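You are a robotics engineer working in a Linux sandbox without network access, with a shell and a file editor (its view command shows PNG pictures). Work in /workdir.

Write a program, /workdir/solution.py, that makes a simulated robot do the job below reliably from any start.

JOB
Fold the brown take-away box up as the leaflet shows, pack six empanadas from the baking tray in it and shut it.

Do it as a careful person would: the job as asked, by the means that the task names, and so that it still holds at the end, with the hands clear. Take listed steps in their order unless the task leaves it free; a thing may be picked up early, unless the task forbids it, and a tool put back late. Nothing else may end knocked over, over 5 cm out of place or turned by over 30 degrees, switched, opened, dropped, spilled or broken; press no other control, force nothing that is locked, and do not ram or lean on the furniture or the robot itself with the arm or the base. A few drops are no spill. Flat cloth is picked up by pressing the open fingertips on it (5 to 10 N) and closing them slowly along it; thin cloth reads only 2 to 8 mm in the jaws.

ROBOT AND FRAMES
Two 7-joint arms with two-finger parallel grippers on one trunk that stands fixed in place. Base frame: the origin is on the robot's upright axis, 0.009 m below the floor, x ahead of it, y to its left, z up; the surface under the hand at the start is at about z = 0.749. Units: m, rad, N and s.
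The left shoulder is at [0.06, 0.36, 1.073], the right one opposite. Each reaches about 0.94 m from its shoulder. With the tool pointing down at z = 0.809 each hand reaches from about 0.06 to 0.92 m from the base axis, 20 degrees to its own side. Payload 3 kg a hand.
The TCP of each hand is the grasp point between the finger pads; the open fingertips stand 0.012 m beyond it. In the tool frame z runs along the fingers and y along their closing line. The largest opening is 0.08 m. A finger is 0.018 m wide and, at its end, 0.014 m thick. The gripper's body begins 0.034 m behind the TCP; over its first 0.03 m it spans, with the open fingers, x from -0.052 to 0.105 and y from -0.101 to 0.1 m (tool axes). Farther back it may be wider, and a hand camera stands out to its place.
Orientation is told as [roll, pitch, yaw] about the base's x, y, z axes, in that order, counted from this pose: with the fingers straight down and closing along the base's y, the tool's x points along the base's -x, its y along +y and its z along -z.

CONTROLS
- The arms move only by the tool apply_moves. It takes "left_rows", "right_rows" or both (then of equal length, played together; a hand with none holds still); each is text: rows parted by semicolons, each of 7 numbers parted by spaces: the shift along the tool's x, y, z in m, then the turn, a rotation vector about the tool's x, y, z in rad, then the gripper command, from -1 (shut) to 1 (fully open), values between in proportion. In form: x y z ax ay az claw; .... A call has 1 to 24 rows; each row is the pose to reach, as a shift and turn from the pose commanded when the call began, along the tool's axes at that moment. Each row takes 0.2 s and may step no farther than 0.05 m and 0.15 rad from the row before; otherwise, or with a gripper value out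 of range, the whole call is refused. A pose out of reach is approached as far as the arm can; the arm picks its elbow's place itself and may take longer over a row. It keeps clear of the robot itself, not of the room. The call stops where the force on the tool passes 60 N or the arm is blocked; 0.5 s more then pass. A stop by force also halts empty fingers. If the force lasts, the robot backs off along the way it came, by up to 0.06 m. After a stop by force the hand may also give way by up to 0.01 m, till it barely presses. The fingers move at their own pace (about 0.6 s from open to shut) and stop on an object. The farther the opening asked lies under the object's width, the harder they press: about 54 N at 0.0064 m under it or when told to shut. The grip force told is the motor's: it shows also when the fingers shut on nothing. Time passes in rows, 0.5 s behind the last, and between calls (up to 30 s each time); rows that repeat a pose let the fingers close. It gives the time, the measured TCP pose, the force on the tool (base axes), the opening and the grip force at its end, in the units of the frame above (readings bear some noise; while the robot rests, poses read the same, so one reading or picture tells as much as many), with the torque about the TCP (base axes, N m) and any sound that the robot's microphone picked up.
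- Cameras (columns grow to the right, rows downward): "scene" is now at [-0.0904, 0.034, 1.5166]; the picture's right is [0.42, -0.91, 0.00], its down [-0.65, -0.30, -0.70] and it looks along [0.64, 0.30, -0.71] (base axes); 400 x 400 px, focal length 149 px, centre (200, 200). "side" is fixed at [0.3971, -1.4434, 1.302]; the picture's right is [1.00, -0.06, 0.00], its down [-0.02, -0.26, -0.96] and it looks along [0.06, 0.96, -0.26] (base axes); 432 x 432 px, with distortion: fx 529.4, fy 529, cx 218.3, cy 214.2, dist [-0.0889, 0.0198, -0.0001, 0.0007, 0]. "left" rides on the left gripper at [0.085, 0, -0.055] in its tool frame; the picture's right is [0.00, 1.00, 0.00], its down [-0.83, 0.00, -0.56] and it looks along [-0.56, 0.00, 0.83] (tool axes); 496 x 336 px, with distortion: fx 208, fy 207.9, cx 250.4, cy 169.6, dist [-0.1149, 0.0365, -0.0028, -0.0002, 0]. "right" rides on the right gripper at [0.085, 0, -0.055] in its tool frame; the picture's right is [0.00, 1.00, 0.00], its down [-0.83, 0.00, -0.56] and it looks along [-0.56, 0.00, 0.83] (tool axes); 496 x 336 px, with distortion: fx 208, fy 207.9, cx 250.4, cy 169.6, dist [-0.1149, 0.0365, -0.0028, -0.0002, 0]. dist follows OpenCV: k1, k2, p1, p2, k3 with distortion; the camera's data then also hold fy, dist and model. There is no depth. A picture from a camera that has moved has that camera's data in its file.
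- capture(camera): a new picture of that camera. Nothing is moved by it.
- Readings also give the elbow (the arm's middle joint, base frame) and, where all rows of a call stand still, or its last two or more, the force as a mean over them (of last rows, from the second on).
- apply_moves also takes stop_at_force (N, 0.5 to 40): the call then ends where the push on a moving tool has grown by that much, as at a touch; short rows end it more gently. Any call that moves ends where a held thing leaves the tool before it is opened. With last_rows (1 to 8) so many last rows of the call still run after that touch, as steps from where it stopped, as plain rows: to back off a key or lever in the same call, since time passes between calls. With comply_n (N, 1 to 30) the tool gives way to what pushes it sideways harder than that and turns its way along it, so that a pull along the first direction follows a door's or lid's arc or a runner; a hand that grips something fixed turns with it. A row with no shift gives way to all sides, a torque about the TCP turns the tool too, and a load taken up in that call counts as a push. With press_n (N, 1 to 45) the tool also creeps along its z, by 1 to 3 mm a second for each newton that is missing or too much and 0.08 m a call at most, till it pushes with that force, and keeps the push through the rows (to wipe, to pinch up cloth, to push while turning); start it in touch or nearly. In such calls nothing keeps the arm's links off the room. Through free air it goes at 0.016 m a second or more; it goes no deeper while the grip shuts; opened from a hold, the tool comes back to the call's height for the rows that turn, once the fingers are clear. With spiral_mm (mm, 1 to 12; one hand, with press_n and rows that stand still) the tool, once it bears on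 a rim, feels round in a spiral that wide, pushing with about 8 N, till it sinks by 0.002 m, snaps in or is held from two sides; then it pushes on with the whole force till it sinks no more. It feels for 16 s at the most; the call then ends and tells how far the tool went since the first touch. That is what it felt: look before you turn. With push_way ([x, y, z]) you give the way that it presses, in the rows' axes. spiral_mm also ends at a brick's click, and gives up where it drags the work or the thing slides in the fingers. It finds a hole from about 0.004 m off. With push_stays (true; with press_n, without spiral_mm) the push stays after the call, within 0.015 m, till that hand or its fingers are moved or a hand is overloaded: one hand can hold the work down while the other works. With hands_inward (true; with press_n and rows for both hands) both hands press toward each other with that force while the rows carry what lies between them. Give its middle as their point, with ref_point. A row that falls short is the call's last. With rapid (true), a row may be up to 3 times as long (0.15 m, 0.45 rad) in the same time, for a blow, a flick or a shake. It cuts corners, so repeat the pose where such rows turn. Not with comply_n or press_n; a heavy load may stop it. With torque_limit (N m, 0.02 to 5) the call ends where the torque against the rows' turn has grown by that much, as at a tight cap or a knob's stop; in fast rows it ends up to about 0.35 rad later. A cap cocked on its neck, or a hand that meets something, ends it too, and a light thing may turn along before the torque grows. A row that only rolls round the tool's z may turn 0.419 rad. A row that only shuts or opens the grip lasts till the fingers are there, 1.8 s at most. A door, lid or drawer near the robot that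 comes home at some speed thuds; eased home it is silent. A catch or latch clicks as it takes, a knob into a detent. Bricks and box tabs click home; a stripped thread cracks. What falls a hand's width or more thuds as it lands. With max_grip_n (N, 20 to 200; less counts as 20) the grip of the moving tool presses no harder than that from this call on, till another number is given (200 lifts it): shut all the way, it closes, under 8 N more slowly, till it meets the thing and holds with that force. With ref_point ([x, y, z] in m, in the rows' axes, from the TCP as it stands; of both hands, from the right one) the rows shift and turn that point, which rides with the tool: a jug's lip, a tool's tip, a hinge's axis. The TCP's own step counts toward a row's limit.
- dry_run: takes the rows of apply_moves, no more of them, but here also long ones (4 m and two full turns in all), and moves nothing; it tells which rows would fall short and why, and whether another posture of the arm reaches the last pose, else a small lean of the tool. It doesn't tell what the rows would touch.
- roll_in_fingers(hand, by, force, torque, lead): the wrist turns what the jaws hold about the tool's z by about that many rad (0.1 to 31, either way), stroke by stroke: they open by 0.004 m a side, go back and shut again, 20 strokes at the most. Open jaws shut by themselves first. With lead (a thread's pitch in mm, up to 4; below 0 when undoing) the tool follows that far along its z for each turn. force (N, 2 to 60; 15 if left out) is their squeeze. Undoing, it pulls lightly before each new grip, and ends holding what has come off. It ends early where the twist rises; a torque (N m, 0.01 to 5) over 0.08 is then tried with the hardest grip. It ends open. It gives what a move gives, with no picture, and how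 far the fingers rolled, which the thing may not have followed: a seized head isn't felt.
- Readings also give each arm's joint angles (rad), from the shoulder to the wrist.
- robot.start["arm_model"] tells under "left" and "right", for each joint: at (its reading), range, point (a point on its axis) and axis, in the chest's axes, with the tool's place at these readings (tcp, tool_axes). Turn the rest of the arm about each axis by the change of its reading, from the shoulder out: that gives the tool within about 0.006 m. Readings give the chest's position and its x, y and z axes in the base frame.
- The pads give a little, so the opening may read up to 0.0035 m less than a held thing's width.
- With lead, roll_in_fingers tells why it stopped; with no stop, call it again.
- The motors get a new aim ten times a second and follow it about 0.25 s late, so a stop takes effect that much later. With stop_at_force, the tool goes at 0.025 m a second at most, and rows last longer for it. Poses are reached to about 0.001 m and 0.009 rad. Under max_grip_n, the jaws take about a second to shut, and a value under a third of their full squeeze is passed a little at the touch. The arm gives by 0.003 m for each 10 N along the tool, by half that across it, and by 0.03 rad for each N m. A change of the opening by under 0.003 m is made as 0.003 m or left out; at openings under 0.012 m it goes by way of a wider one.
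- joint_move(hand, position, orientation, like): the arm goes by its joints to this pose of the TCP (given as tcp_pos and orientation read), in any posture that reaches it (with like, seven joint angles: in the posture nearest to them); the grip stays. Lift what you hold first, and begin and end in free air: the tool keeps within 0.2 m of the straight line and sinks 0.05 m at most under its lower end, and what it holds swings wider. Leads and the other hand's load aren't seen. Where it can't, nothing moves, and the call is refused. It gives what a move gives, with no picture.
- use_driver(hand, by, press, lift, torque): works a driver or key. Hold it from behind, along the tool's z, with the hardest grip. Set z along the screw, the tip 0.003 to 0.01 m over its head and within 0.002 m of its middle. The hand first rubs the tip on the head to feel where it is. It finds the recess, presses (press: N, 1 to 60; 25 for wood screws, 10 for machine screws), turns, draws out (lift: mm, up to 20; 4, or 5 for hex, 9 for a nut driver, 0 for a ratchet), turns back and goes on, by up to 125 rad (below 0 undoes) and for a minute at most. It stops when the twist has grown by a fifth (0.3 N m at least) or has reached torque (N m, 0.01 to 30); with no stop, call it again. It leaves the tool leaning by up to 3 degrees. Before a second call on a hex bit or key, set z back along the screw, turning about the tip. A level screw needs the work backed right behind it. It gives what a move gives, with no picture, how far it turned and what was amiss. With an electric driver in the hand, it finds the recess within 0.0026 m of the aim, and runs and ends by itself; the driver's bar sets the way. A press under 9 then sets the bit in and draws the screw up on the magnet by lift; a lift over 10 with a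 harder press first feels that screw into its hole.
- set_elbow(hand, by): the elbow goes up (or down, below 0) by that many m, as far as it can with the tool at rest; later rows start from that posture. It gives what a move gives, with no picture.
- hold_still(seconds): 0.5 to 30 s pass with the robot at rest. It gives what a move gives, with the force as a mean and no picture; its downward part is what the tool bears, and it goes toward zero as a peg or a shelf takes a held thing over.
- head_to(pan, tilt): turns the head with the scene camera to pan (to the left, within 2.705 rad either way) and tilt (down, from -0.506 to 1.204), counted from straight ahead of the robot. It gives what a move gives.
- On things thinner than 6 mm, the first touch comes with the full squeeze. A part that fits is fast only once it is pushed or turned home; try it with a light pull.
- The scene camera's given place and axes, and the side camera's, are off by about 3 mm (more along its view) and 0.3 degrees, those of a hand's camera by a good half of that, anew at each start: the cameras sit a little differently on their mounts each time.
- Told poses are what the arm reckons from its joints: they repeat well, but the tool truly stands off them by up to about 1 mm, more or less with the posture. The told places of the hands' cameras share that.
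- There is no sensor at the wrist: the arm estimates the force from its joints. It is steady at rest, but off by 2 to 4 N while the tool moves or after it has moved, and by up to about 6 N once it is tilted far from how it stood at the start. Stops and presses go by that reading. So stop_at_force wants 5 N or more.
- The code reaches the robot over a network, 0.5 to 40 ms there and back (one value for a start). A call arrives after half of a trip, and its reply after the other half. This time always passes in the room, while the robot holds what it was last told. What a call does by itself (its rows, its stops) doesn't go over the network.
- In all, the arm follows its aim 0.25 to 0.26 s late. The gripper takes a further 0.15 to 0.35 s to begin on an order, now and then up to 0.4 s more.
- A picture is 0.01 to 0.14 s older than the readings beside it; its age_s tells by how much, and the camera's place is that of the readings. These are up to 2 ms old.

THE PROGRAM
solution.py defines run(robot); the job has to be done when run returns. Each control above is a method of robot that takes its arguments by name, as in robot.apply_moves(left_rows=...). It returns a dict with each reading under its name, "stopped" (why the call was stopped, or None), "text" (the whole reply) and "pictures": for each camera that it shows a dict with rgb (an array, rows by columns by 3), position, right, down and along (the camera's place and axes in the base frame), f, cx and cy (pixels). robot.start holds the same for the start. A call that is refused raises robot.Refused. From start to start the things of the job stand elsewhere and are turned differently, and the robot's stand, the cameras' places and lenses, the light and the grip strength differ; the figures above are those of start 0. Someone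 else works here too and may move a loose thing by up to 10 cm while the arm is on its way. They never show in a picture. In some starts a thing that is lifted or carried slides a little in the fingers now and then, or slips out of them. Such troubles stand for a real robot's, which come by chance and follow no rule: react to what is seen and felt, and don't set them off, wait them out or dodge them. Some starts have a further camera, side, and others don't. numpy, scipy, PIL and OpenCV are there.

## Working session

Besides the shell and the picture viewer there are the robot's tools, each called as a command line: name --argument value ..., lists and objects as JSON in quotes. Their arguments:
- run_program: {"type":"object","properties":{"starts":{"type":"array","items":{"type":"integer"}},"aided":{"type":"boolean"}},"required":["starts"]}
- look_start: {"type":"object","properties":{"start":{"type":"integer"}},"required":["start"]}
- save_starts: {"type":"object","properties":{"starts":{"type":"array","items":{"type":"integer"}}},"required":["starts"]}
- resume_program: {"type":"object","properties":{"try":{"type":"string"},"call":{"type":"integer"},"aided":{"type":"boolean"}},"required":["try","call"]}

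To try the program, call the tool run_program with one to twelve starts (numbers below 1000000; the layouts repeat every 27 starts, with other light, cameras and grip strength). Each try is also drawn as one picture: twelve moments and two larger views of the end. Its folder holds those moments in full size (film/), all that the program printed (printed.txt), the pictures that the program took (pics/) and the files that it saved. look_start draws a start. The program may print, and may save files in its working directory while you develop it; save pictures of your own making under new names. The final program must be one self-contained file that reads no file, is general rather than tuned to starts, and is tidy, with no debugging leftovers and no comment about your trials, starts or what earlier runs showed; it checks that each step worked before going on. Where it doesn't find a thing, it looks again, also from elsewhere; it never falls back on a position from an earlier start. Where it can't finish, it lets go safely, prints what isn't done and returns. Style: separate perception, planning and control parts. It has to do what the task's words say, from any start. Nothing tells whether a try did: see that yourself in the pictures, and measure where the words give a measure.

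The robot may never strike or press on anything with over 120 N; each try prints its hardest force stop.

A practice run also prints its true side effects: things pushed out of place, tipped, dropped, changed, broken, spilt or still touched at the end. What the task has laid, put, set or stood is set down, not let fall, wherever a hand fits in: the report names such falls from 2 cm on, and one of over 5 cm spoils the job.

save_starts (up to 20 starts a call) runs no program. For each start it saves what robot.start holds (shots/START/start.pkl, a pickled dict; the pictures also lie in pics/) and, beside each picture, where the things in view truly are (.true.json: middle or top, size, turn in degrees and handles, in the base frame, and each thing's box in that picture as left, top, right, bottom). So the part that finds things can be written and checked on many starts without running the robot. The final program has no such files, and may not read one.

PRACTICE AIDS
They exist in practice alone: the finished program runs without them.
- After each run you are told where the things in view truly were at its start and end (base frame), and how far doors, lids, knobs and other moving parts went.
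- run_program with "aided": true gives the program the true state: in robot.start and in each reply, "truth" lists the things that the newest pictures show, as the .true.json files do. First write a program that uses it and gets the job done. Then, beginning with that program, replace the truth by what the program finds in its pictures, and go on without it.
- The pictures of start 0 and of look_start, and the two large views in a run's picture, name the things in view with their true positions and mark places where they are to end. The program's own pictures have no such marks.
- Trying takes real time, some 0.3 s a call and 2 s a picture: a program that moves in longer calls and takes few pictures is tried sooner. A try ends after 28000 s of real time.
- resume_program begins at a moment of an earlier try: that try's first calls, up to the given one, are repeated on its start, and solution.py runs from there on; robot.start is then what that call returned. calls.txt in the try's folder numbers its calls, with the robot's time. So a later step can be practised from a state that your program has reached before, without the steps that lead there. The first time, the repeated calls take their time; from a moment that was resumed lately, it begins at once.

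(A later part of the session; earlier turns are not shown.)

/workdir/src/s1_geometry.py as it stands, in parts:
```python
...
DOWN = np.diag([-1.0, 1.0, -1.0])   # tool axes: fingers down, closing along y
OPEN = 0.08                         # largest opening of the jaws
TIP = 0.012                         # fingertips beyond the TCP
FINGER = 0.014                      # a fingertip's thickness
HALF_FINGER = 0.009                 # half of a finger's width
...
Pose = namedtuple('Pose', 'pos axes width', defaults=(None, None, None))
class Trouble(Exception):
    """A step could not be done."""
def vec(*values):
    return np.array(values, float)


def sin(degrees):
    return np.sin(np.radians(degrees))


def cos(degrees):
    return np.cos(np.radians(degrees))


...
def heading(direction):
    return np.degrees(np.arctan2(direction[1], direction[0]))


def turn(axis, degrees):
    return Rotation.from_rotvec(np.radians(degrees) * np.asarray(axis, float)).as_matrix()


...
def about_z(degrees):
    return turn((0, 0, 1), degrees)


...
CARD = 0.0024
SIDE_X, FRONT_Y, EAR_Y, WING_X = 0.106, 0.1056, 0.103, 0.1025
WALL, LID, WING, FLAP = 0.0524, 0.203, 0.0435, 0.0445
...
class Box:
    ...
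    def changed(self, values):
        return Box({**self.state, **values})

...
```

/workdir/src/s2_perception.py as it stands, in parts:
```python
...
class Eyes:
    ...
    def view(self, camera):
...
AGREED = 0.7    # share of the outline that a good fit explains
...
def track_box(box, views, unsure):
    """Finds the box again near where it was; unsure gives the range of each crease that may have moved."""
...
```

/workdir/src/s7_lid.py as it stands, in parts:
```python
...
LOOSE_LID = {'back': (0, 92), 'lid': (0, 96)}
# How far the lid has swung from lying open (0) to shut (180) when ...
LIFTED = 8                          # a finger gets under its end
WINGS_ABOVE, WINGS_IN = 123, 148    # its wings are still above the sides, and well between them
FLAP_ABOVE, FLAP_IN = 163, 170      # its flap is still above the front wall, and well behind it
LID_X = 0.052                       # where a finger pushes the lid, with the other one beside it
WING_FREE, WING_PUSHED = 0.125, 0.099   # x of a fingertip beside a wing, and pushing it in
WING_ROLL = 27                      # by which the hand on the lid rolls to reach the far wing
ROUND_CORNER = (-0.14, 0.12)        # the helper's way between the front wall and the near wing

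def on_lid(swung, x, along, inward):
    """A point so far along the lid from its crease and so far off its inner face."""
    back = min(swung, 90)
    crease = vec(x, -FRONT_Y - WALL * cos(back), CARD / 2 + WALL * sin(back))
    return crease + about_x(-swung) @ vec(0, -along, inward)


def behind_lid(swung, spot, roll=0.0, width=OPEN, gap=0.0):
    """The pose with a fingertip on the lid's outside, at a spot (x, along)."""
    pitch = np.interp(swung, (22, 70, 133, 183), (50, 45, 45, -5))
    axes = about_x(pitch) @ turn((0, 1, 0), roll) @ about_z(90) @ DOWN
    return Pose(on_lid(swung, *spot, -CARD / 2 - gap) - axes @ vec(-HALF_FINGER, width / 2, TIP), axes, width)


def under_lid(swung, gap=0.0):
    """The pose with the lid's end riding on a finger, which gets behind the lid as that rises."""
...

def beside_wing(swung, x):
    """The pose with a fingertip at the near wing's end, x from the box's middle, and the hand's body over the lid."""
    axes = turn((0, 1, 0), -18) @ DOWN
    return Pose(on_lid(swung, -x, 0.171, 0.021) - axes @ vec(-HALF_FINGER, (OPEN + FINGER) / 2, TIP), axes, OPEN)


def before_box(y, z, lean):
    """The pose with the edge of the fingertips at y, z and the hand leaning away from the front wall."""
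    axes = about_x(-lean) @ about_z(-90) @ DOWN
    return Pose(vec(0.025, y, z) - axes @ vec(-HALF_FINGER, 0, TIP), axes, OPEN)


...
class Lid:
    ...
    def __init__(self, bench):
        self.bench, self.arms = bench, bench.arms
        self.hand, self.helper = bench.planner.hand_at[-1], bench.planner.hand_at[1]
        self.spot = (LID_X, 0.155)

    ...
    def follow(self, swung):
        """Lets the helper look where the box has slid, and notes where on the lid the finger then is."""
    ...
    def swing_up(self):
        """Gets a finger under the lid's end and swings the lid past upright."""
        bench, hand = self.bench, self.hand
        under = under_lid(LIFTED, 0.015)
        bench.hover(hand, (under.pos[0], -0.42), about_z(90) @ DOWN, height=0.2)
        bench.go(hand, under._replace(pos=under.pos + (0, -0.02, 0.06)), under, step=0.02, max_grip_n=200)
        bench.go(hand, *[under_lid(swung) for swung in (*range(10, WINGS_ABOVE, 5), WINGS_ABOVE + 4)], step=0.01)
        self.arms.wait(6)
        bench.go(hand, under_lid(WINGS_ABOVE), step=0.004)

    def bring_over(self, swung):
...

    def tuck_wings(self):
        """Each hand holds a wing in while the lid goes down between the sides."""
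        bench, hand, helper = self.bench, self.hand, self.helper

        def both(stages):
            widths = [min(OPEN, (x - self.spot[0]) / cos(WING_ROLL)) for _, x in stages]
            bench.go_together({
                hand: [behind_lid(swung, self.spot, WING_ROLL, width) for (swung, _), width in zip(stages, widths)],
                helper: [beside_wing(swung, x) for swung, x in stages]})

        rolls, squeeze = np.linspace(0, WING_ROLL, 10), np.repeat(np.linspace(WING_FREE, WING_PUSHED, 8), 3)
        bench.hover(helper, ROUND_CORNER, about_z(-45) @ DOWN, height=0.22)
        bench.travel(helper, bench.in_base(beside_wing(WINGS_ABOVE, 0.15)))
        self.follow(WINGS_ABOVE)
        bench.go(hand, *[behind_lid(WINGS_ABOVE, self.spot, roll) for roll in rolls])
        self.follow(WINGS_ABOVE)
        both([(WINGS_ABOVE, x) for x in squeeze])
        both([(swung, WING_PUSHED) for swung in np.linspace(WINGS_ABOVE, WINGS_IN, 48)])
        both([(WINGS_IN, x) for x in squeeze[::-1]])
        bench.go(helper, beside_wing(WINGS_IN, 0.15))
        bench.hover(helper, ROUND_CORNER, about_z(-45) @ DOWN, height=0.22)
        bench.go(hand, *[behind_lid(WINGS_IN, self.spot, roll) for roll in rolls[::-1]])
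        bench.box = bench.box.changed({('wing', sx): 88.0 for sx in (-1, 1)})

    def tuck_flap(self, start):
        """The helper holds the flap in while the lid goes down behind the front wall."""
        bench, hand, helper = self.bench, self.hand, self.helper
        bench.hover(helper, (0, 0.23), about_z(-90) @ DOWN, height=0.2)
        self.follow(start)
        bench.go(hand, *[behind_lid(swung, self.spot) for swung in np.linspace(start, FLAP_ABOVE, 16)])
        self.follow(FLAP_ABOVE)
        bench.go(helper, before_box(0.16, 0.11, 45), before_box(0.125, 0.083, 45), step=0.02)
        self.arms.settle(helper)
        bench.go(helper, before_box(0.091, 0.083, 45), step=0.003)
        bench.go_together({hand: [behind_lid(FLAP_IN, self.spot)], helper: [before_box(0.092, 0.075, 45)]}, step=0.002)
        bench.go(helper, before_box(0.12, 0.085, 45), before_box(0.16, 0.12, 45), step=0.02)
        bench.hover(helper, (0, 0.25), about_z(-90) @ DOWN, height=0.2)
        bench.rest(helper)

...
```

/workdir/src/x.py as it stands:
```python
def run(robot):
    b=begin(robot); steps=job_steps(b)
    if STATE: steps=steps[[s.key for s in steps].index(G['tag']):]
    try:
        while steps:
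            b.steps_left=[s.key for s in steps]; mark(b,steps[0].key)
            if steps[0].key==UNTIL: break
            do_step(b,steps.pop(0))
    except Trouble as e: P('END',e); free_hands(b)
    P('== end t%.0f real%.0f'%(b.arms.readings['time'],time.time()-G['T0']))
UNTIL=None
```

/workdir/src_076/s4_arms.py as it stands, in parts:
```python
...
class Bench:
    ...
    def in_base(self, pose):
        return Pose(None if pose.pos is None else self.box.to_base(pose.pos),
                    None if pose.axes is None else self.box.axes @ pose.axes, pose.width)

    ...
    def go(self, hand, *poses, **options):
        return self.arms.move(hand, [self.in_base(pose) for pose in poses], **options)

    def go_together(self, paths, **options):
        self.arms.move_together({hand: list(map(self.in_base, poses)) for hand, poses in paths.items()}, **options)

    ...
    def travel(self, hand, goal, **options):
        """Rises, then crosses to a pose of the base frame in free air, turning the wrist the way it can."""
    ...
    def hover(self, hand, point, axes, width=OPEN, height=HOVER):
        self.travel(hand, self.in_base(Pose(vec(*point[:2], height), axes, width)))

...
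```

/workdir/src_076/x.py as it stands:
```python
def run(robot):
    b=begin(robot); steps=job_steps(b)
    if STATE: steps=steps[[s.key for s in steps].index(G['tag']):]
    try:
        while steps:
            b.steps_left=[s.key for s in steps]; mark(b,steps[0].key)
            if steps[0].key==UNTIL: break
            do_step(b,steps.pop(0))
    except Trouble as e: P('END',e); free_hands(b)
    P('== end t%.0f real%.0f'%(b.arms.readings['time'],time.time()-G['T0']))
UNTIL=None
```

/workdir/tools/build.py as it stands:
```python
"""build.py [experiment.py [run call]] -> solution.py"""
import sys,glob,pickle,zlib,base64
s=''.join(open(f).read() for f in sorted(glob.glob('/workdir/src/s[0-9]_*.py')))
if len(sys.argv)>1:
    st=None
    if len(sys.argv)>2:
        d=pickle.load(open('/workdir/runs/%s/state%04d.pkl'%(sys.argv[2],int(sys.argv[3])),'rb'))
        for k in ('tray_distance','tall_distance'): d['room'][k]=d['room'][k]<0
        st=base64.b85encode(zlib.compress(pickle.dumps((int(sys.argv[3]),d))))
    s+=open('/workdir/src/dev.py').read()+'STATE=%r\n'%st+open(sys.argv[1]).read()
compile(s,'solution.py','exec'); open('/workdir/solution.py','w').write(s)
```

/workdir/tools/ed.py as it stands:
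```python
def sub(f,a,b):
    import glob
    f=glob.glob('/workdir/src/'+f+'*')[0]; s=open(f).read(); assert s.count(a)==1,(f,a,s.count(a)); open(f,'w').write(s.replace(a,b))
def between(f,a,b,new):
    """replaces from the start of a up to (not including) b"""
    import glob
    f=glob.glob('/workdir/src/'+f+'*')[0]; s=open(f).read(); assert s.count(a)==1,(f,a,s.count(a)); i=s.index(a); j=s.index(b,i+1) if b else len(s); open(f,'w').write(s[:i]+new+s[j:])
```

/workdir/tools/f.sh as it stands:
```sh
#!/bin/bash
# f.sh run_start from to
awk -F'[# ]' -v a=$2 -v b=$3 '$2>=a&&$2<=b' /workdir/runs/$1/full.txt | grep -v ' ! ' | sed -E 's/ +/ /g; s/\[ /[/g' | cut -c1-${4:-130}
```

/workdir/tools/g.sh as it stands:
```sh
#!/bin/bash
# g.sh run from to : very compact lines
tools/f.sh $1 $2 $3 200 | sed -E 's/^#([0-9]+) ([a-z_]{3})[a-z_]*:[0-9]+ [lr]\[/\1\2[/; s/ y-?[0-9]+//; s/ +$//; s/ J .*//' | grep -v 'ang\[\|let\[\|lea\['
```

```bash
cd /workdir && tools/l.sh 1 | cut -c1-300 | head; tools/g.sh 077_start13 961 1010 | cut -c1-150
```

```text
--- 077_start13
|#961lid 1 -1 S-:89(0) E-+:86(0) S+:90(0) bac:17(0) -4 51,152 93 48 39 69 83;
#1007 glance  0.77 d[-1 -7  0] y0 50,123 95 76 39 86 62;
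#1023 around  0.65 d[0 0 0] y-0
#1023 TROUBLE in check the lid does not stay down
#1023 SAY Trying again to shut the lid: the lid does not stay down
#1032 around  0.65 d[0 0 0] y0 fro:87(40) 87 81 52 W-:88(18) W+:89(69) !#1051:both:62N
#1051 TROUBLE in tuck_wings stopped in row 24 (left hand): the force on the tool passed
#1051 SAY Trying again to shut the lid: stopped in row 24 (left hand): the force on the tool passed its limit at 62 N (the readings are from after the 77 86 45 W-:88(28) E--:79(90) E+-:80(94) 54,159 90 52 30 66 69;
#1090 glance  0.53 d[ 1 27  0] y2
#961 == lid t1321 real1300
962res[29 407 270] t-0.1 F[1 -1 0] w80.0/80.0 g0 d[-2 -1 0] fla=84 W-=58 top=82 fro=90 E++=90
963unt[29 408 270] t-0.1 F[0 -1 1] w80.0/0.0 g0
964swu[-30 -271 280] t0.1 F[2 -1 -1] w80.0/80.0 g0 W+=59 E--=89 E+-=89
#965 look 0.99 d[-1 -1 0] inn 92(0) bac 1(0) lid -1(0) S- 89(0) E-+ 86(0) S+ 90(0)
966hol[0 209 200] t-0.2 F[1 1 -2] w80.0/80.0 g0 inn=97 E-+=90
968hol[-106 120 127] t0.2 F[0 -2 4] w35.8/36.0 g0 S-=89 S+=89
969hol[-106 75 50] t0.2 F[0 2 -1] w35.8/36.0 g0
970pin[-106 75 50] t0.0 F[-1 3 -2] w2.2/0.0 g24 d[0 2 0]
971lif[-1 -363 132] t5.9 F[0 0 1] w49.9/50.0 g0 d[-1 2 0] S-=90
972lif[1 -364 34] t6.0 F[-1 0 -1] w49.9/50.0 g0
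973pin[1 -363 34] t6.3 F[-1 3 -1] w2.4/0.0 g23 d[-1 1 0] fla=83
974lif[0 -289 186] t-28.2 F[1 1 -2] w2.4/0.0 g23 d[-1 2 1] fla=78 lid=13
975lif[0 -186 249] t-52.7 F[4 1 2] w2.4/0.0 g23 d[0 3 0] fla=76 lid=15
976lif[0 -187 249] t-52.7 F[3 1 2] w2.4/0.0 g23 d[-1 2 0]
977lif[0 -347 98] t-7.6 F[1 5 0] w2.4/0.0 g22 d[-1 1 0] fla=83 lid=-2
978lif[0 -347 98] t-7.6 F[0 2 -1] w49.9/50.0 g0 d[-1 2 0]
979lif[0 -330 164] t-7.6 F[0 3 -2] w49.9/50.0 g0
980swu[-30 -270 279] t-0.2 F[-1 2 -1] w79.8/80.0 g0
#981 look 0.99 d[0 -1 0] bac 17(0) lid -4(-2)
982swi[92 -420 200] t-0.1 F[-1 0 0] w79.8/80.0 g0
983swi[91 -381 31] t0.0 F[0 -3 1] w79.8/80.0 g0
984swi[91 -280 171] t0.2 F[-1 -2 -2] w79.8/80.0 g0 d[0 0 0] lid=6
985swi[91 -99 221] t0.2 F[-1 -2 2] w79.8/80.0 g0 d[1 0 0] lid=9
986swi[90 -25 183] t0.2 F[1 -3 2] w79.8/80.0 g0 d[1 1 0] lid=36
987swi[90 -25 183] t0.2 F[0 -3 2] w79.8/0.0 g0 d[1 0 0]
988swi[90 -34 188] t0.2 F[-1 0 0] w79.8/80.0 g0 lid=33
989rel[-107 86 76] t-0.1 F[0 1 -2] w36.5/36.0 g0 d[0 0 0]
990rel[25 202 107] t-0.1 F[-1 2 -2] w80.0/80.0 g0 d[0 1 0]
991rel[0 210 200] t0.1 F[0 2 -2] w80.0/80.0 g0 d[0 2 0] lid=32 E+-=90 bac=90
992tuc[-140 119 219] t0.1 F[0 0 -1] w80.0/80.0 g0 d[0 3 0]
993tuc[-163 -41 195] t0.2 F[-2 1 1] w80.0/80.0 g0 d[0 4 0]
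994unt[-163 -41 195] t0.1 F[-2 1 0] w80.0/0.0 g0 lid=31
996tuc[91 -23 174] t18.7 F[0 -2 2] w79.8/80.0 g0 d[-1 6 0] lid=30
998bot[-113 -42 194] t0.2 F[-5 0 1] w80.0/80.0 g0 d[6 19 0] W+=104 W-=76 lid=30 E--=90
999bot[-113 -17 172] t0.5 F[-4 -2 8] w79.8/80.0 g0 d[5 23 0] W+=108 W-=68 lid=39 S-=89
1000bot[-113 4 137] t0.5 F[-6 1 5] w80.0/80.0 g0 d[13 26 0] W+=122 W-=36 lid=49 S+=82 S-=82 E--=112 E+-=110
1001bot[-137 4 134] t0.1 F[1 0 0] w80.0/80.0 g0 d[4 29 0] W+=75 W-=37 S+=80 E--=108 E+-=104
1002tuc[-162 4 134] t0.1 F[1 0 1] w80.0/80.0 g0
1003tuc[-141 120 220] t-0.1 F[0 1 0] w80.0/80.0 g0 d[3 31 0] W+=75 E+-=103 E++=88 inn=63
1004tuc[90 9 141] t0.2 F[1 -1 0] w78.7/80.0 g0 d[5 33 0] W+=69 lid=48 S+=78 W-=39 bac=93
#1004 > wings spot51,152 bac=93 lid=48 W-=39 W+=69 fla=83
1005tuc[1 231 201] t0.1 F[0 -3 2] w80.0/80.0 g0 d[5 34 0] top=41
1006unt[1 231 201] t0.1 F[0 -3 1] w80.0/0.0 g0 d[5 35 0]
#1007 glance 0.77 d[-1 -7 0]
1008tuc[86 0 105] t0.5 F[-2 -4 15] w79.0/80.0 g1 W+=81 S+=79 lid=64 E+-=118 bac=96
1010tuc[25 139 85] t0.1 F[1 1 2] w80.0/80.0 g0 d[3 -7 0] W+=82 fro=51 S+=80 lid=67
```

```bash
cd /workdir && cat > tools/wings.sh <<'E'
#!/bin/bash
for r in /workdir/runs/$1*; do grep -q ' both:' $r/full.txt || continue; echo $(basename $r); grep -E ' both:' $r/full.txt | head -${2:-4} | sed -E 's/ +/ /g; s/\[ /[/g; s/ J .*//; s/^#[0-9]+ both:[0-9]+ l\[[^]]*\] t[-0-9.]+//; s/ w[0-9./]+ g[0-9]+//' | tr '\n' ';'; echo; done
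E
chmod +x tools/wings.sh; tools/wings.sh '07[2-7]'
```

```text
072_start6
 F[-3 1 0] d[-6 1 0] y1 W-=103 W+=80; F[-2 1 -2] d[-2 17 0] y4 W-=100 W+=87 lid=51; F[-1 2 0] lid=53; F[2 1 -1] d[2 18 0] y4 W-=87;
074_start6
 F[-7 -1 1] d[3 5 0] y-1 W+=92 W-=89 lid=32; F[-4 0 -1] d[4 9 0] y-1 W+=94 W-=85 lid=43; F[-5 0 -2] d[2 9 0] y-2 W-=87 W+=94 lid=57; F[1 -2 0] d[1 9 0] y-1 W+=87;
075_start0
 F[-6 2 0] d[-1 1 0] y-1 W+=95 W-=99 lid=32; F[-4 0 -3] d[0 4 0] y-0 W+=99 W-=95 lid=44; F[-3 1 1] d[1 5 0] y-0 lid=56; F[2 -1 0] W+=87 W-=87;
075_start17
 F[-8 1 0] d[1 1 -1] y-1 W+=99 W-=95; F[-4 0 0] d[2 4 -1] y0 W+=104 W-=92 lid=44; F[-3 0 1] d[2 5 -1] y1 lid=58; F[2 1 -1] d[1 5 -1] y1 W+=87 W-=87;
075_start5
 F[-8 -1 1] W+=99 W-=97; F[-6 -2 3] d[1 1 -2] y1 W+=102 W-=95 lid=44; F[-4 -3 3] d[1 2 -2] y1 W-=96 lid=58; F[1 -1 0] W+=87 W-=88;
076_start19
 F[-7 1 2] d[3 13 -1] y-1 W+=100 W-=92 lid=29 E--=90; F[-7 2 2] d[2 14 -1] y-0 W+=102 lid=41; F[-6 1 0] d[2 12 -1] y-1 W+=101 lid=55; F[-2 -1 -1] d[4 14 -1] y-1 W+=87 W-=87 lid=54;
076_start7
 F[-7 1 1] d[0 3 -1] y-0 W+=96 W-=95; F[-7 1 2] d[1 4 -1] y1 W+=98 W-=96 lid=43; F[-5 1 1] W-=94 W+=97 lid=57; F[0 -1 -1] d[3 8 -1] y1 W+=87 W-=87 lid=55;
077_start13
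 F[-5 0 1] d[6 19 0] y-7 W+=104 W-=76 lid=30 E--=90; F[-4 -2 8] d[5 23 0] y-7 W+=108 W-=68 lid=39 S-=89; F[-6 1 5] d[13 26 0] y-9 W+=122 W-=36 lid=49 S+=82 S-=82 E--=112 E+-=110; F[1 0 0] d[4 29 0] y-8 W+=75 W-=37 S+=80 E--=108 E+-=104;
```

```bash
cd /workdir
python - <<'E'
exec(open('tools/ed.py').read())
between('s7','LID_X = 0.052','ROUND_CORNER =','''LID_X = 0.048                       # where a finger pushes the lid, with the other one beside it
WING_FREE, WING_PUSHED = 42, 100    # a fingertip's angle about a wing's crease, beside the wing and pushing it in
''')
between('s7','def beside_wing','def before_box','''def round_wing(angle):
    """How far from the box's middle and off the lid a fingertip is that goes round with a wing, without rubbing."""
    return WING_X + CARD / 2 + 0.027 * cos(angle), 0.027 * sin(angle)


def at_far_wing(swung, spot, angle):
    """The pose with one fingertip on the lid and the other one at the far wing."""
    across = vec(*round_wing(angle)) - (spot[0], -CARD / 2)
    return behind_lid(swung, spot, heading(across), min(np.linalg.norm(across), OPEN))


def at_near_wing(swung, angle, gap=0.0):
    """The pose with a fingertip at the near wing's end and the hand's body over the lid."""
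    axes, (x, inward) = turn((0, 1, 0), -18) @ DOWN, round_wing(angle)
    tip = on_lid(swung, -x - gap, 0.171, inward)
    return Pose(tip - axes @ vec(-HALF_FINGER, (OPEN + FINGER) / 2, TIP), axes, OPEN)


''')
sub('s7','''        bench.go(hand, under_lid(WINGS_ABOVE), step=0.004)
''','''        bench.go(hand, under_lid(WINGS_ABOVE), at_far_wing(WINGS_ABOVE, self.spot, WING_FREE), step=0.003)
''')
sub('s7','self.spot = (LID_X, 0.155)','self.spot = (LID_X, 0.159)')
between('s7','    def tuck_wings(self):','    def tuck_flap(','''    def guide_wings(self, stages, **options):
        """Moves both hands through stages (the lid's swing, the wings' angle)."""
        return self.bench.go_together({self.hand: [at_far_wing(swung, self.spot, angle) for swung, angle in stages],
                                       self.helper: [at_near_wing(*stage) for stage in stages]}, **options)

    def tuck_wings(self):
        """Each hand holds a wing in while the lid goes down between the sides."""
        bench, hand, helper = self.bench, self.hand, self.helper
        squeeze = np.repeat(np.linspace(WING_FREE, WING_PUSHED, 8), 3)
        bench.hover(helper, ROUND_CORNER, about_z(-45) @ DOWN, height=0.22)
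        bench.travel(helper, bench.in_base(at_near_wing(WINGS_ABOVE, WING_FREE, 0.025)))
        for _ in range(3):
            self.follow(WINGS_ABOVE)
            self.guide_wings([(WINGS_ABOVE, angle) for angle in squeeze])
            box, agreement = track_box(bench.box.changed(WINGS_UPRIGHT), [bench.eyes.view(helper)], {})
            if agreement < AGREED or abs(box['yaw'] - bench.box['yaw']) < 4.5:
                break
            self.guide_wings([(WINGS_ABOVE, angle) for angle in squeeze[::-1]])
        else:
            raise Trouble('the box turns away when its wings are pushed in')
        self.guide_wings([(swung, WING_PUSHED) for swung in np.linspace(WINGS_ABOVE, WINGS_IN, 48)])
        self.guide_wings([(WINGS_IN, angle) for angle in squeeze[::-1]])
        bench.go(helper, at_near_wing(WINGS_IN, WING_FREE, 0.025))
        bench.hover(helper, ROUND_CORNER, about_z(-45) @ DOWN, height=0.22)
        bench.go(hand, behind_lid(WINGS_IN, self.spot), step=0.002)
        bench.box = bench.box.changed(WINGS_UPRIGHT)

''')
sub('s7','''# How far the lid has swung from''','''WINGS_UPRIGHT = {('wing', sx): 88.0 for sx in (-1, 1)}
# How far the lid has swung from''')
sub('s7','''    def guide_wings(self, stages, **options):''','''    def guide_wings(self, stages):''')
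sub('s7','''        return self.bench.go_together({self.hand: [at_far_wing(swung, self.spot, angle) for swung, angle in stages],
                                       self.helper: [at_near_wing(*stage) for stage in stages]}, **options)''','''        self.bench.go_together({self.hand: [at_far_wing(swung, self.spot, angle) for swung, angle in stages],
                                self.helper: [at_near_wing(*stage) for stage in stages]})''')
E
sed -i "s/' both:'/' (both|guide_win):'/g; s/grep -q /grep -qE /; s/+ both:/+ [a-z_]+:/" tools/wings.sh; python tools/build.py src/x.py 076_start13 961
```

```text
(no output)
```

resume_program --try "076_start13" --call 961 --aided true

```text
start 13: the program ran to its end; ended at 1478 s after 64 calls; force stops 0; side effects: none; picture: runs/078_start13/film.png
truly, at the start (base frame, m): brown take-away box middle [0.554, -0.045, 0.75], turned -169.0 degrees; empanada middle [0.682, 0.27, 0.764], turned 123.0 degrees; brown take-away box inside top [0.554, -0.047, 0.751], turned -169.0 degrees; empanada middle [0.628, 0.495, 0.764], turned 129.0 degrees; empanada middle [0.558, 0.446, 0.764], turned 122.0 degrees; empanada middle [0.752, 0.319, 0.764], turned 128.0 degrees; empanada middle [0.62, 0.358, 0.764], turned 127.0 degrees; empanada middle [0.69, 0.407, 0.764], turned 120.0 degrees; brown take-away box front wall middle [0.529, 0.084, 0.75], turned to -0.0 degrees (shut 90.0, open 0.0); brown take-away box right side middle [0.424, -0.07, 0.75], turned to 0.0 degrees (shut 90.0, open 0.0); brown take-away box right front ear middle [0.399, 0.06, 0.75], turned to -0.0 degrees (shut 90.0, open 0.0); brown take-away box wall top middle [0.524, 0.113, 0.75], turned to -0.0 degrees (shut 90.0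, open 0.0); brown take-away box inner wall middle [0.518, 0.141, 0.75], turned to -0.0 degrees (shut 90.0, open 0.0); brown take-away box left side middle [0.684, -0.021, 0.75], turned to 0.0 degrees (shut 90.0, open 0.0); brown take-away box back wall middle [0.578, -0.175, 0.75], turned to -0.0 degrees (shut 90.0, open 0.0); brown take-away box left front ear middle [0.659, 0.109, 0.75], turned to -0.0 degrees (shut 90.0, open 0.0)
truly, at the end (base frame, m): brown take-away box middle [0.523, -0.033, 0.75], turned -174.0 degrees; empanada middle [0.575, -0.093, 0.762], turned -172.0 degrees; brown take-away box inside top [0.523, -0.034, 0.751], turned -174.0 degrees; empanada middle [0.561, 0.031, 0.762], turned -175.0 degrees; empanada middle [0.571, -0.032, 0.762], turned -175.0 degrees; empanada middle [0.486, -0.101, 0.762], turned -172.0 degrees; empanada middle [0.474, 0.025, 0.762], turned -175.0 degrees; empanada middle [0.481, -0.043, 0.762], turned -174.0 degrees; brown take-away box wall top middle [0.512, 0.07, 0.803], turned to 82.3 degrees (shut 90.0, open 0.0); brown take-away box right back ear middle [0.456, -0.143, 0.776], turned to 90.0 degrees (shut 90.0, open 0.0); brown take-away box front wall middle [0.512, 0.072, 0.776], turned to 89.5 degrees (shut 90.0, open 0.0); brown take-away box inner wall middle [0.512, 0.066, 0.777], turned to 96.8 degrees (shut 90.0, open 0.0); brown take-away box lid flap middle [0.513, 0.063, 0.775], turned to 89.4 degrees (shut 90.0, open 0.0); brown take-away box back wall middle [0.534, -0.138, 0.776], turned to 90.4 degrees (shut 90.0, open 0.0); brown take-away box right lid wing middle [0.42, -0.044, 0.779], turned to 88.0 degrees (shut 90.0, open 0.0); brown take-away box lid middle [0.523, -0.037,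 0.8], turned to 91.0 degrees (shut 90.0, open 0.0)
truly, parts that move: brown take-away box front wall turns from 90 (shut) to 0 (open) degrees: -0 at the start, -0 to 89.5 on the way, 89.5 at the end; brown take-away box right side turns from 90 (shut) to 0 (open) degrees: 0 at the start, 0 to 89.9 on the way, 89.3 at the end; brown take-away box right front ear turns from 90 (shut) to 0 (open) degrees: -0 at the start, -0 to 89.6 on the way, 89.6 at the end; brown take-away box wall top turns from 90 (shut) to 0 (open) degrees: -0 at the start, -0 to 82.4 on the way, 82.3 at the end; brown take-away box inner wall turns from 90 (shut) to 0 (open) degrees: -0 at the start, -0 to 96.8 on the way, 96.8 at the end; brown take-away box left side turns from 90 (shut) to 0 (open) degrees: 0 at the start, 0 to 89.3 on the way, 89.3 at the end; brown take-away box back wall turns from 90 (shut) to 0 (open) degrees: -0 at the start, -0 to 90.5 on the way, 90.4 at the end; brown take-away box left front ear turns from 90 (shut) to 0 (open) degrees: -0 at the start, -0 to -0 on the way, -0 at the end
```

```bash
cd /workdir && tools/l.sh 1 | cut -c1-300 | head -8; tools/wings.sh 078 8
```

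```text
--- 078_start13
|#961lid 1 -2 S-:88(0) E-+:86(0) S+:90(0) E++:82(0) 18 -4 47,156 90 56 88 87 82; 47,146 90 80 88 88 96; 83 88 47,146 90 91 88 88 90; |#1025 end t1476 real297
078_start13
 F[-7 1 0] d[2 8 0] y-2 W+=101 W-=90 lid=32 E--=90; F[-5 0 -1] d[3 15 0] y-3 W+=104 W-=86 lid=43; F[-5 0 0] d[2 13 0] y-3 W-=88 W+=103 lid=56; F[0 0 -3] d[-1 14 0] y-3 W+=87;
```

```bash
cd /workdir && sed -i 's/WING_FREE, WING_PUSHED = 42, 100 /WING_FREE, WING_PUSHED = 42, 103 /' src/s7_lid.py && python tools/build.py src/x.py
```

```text
(no output)
```

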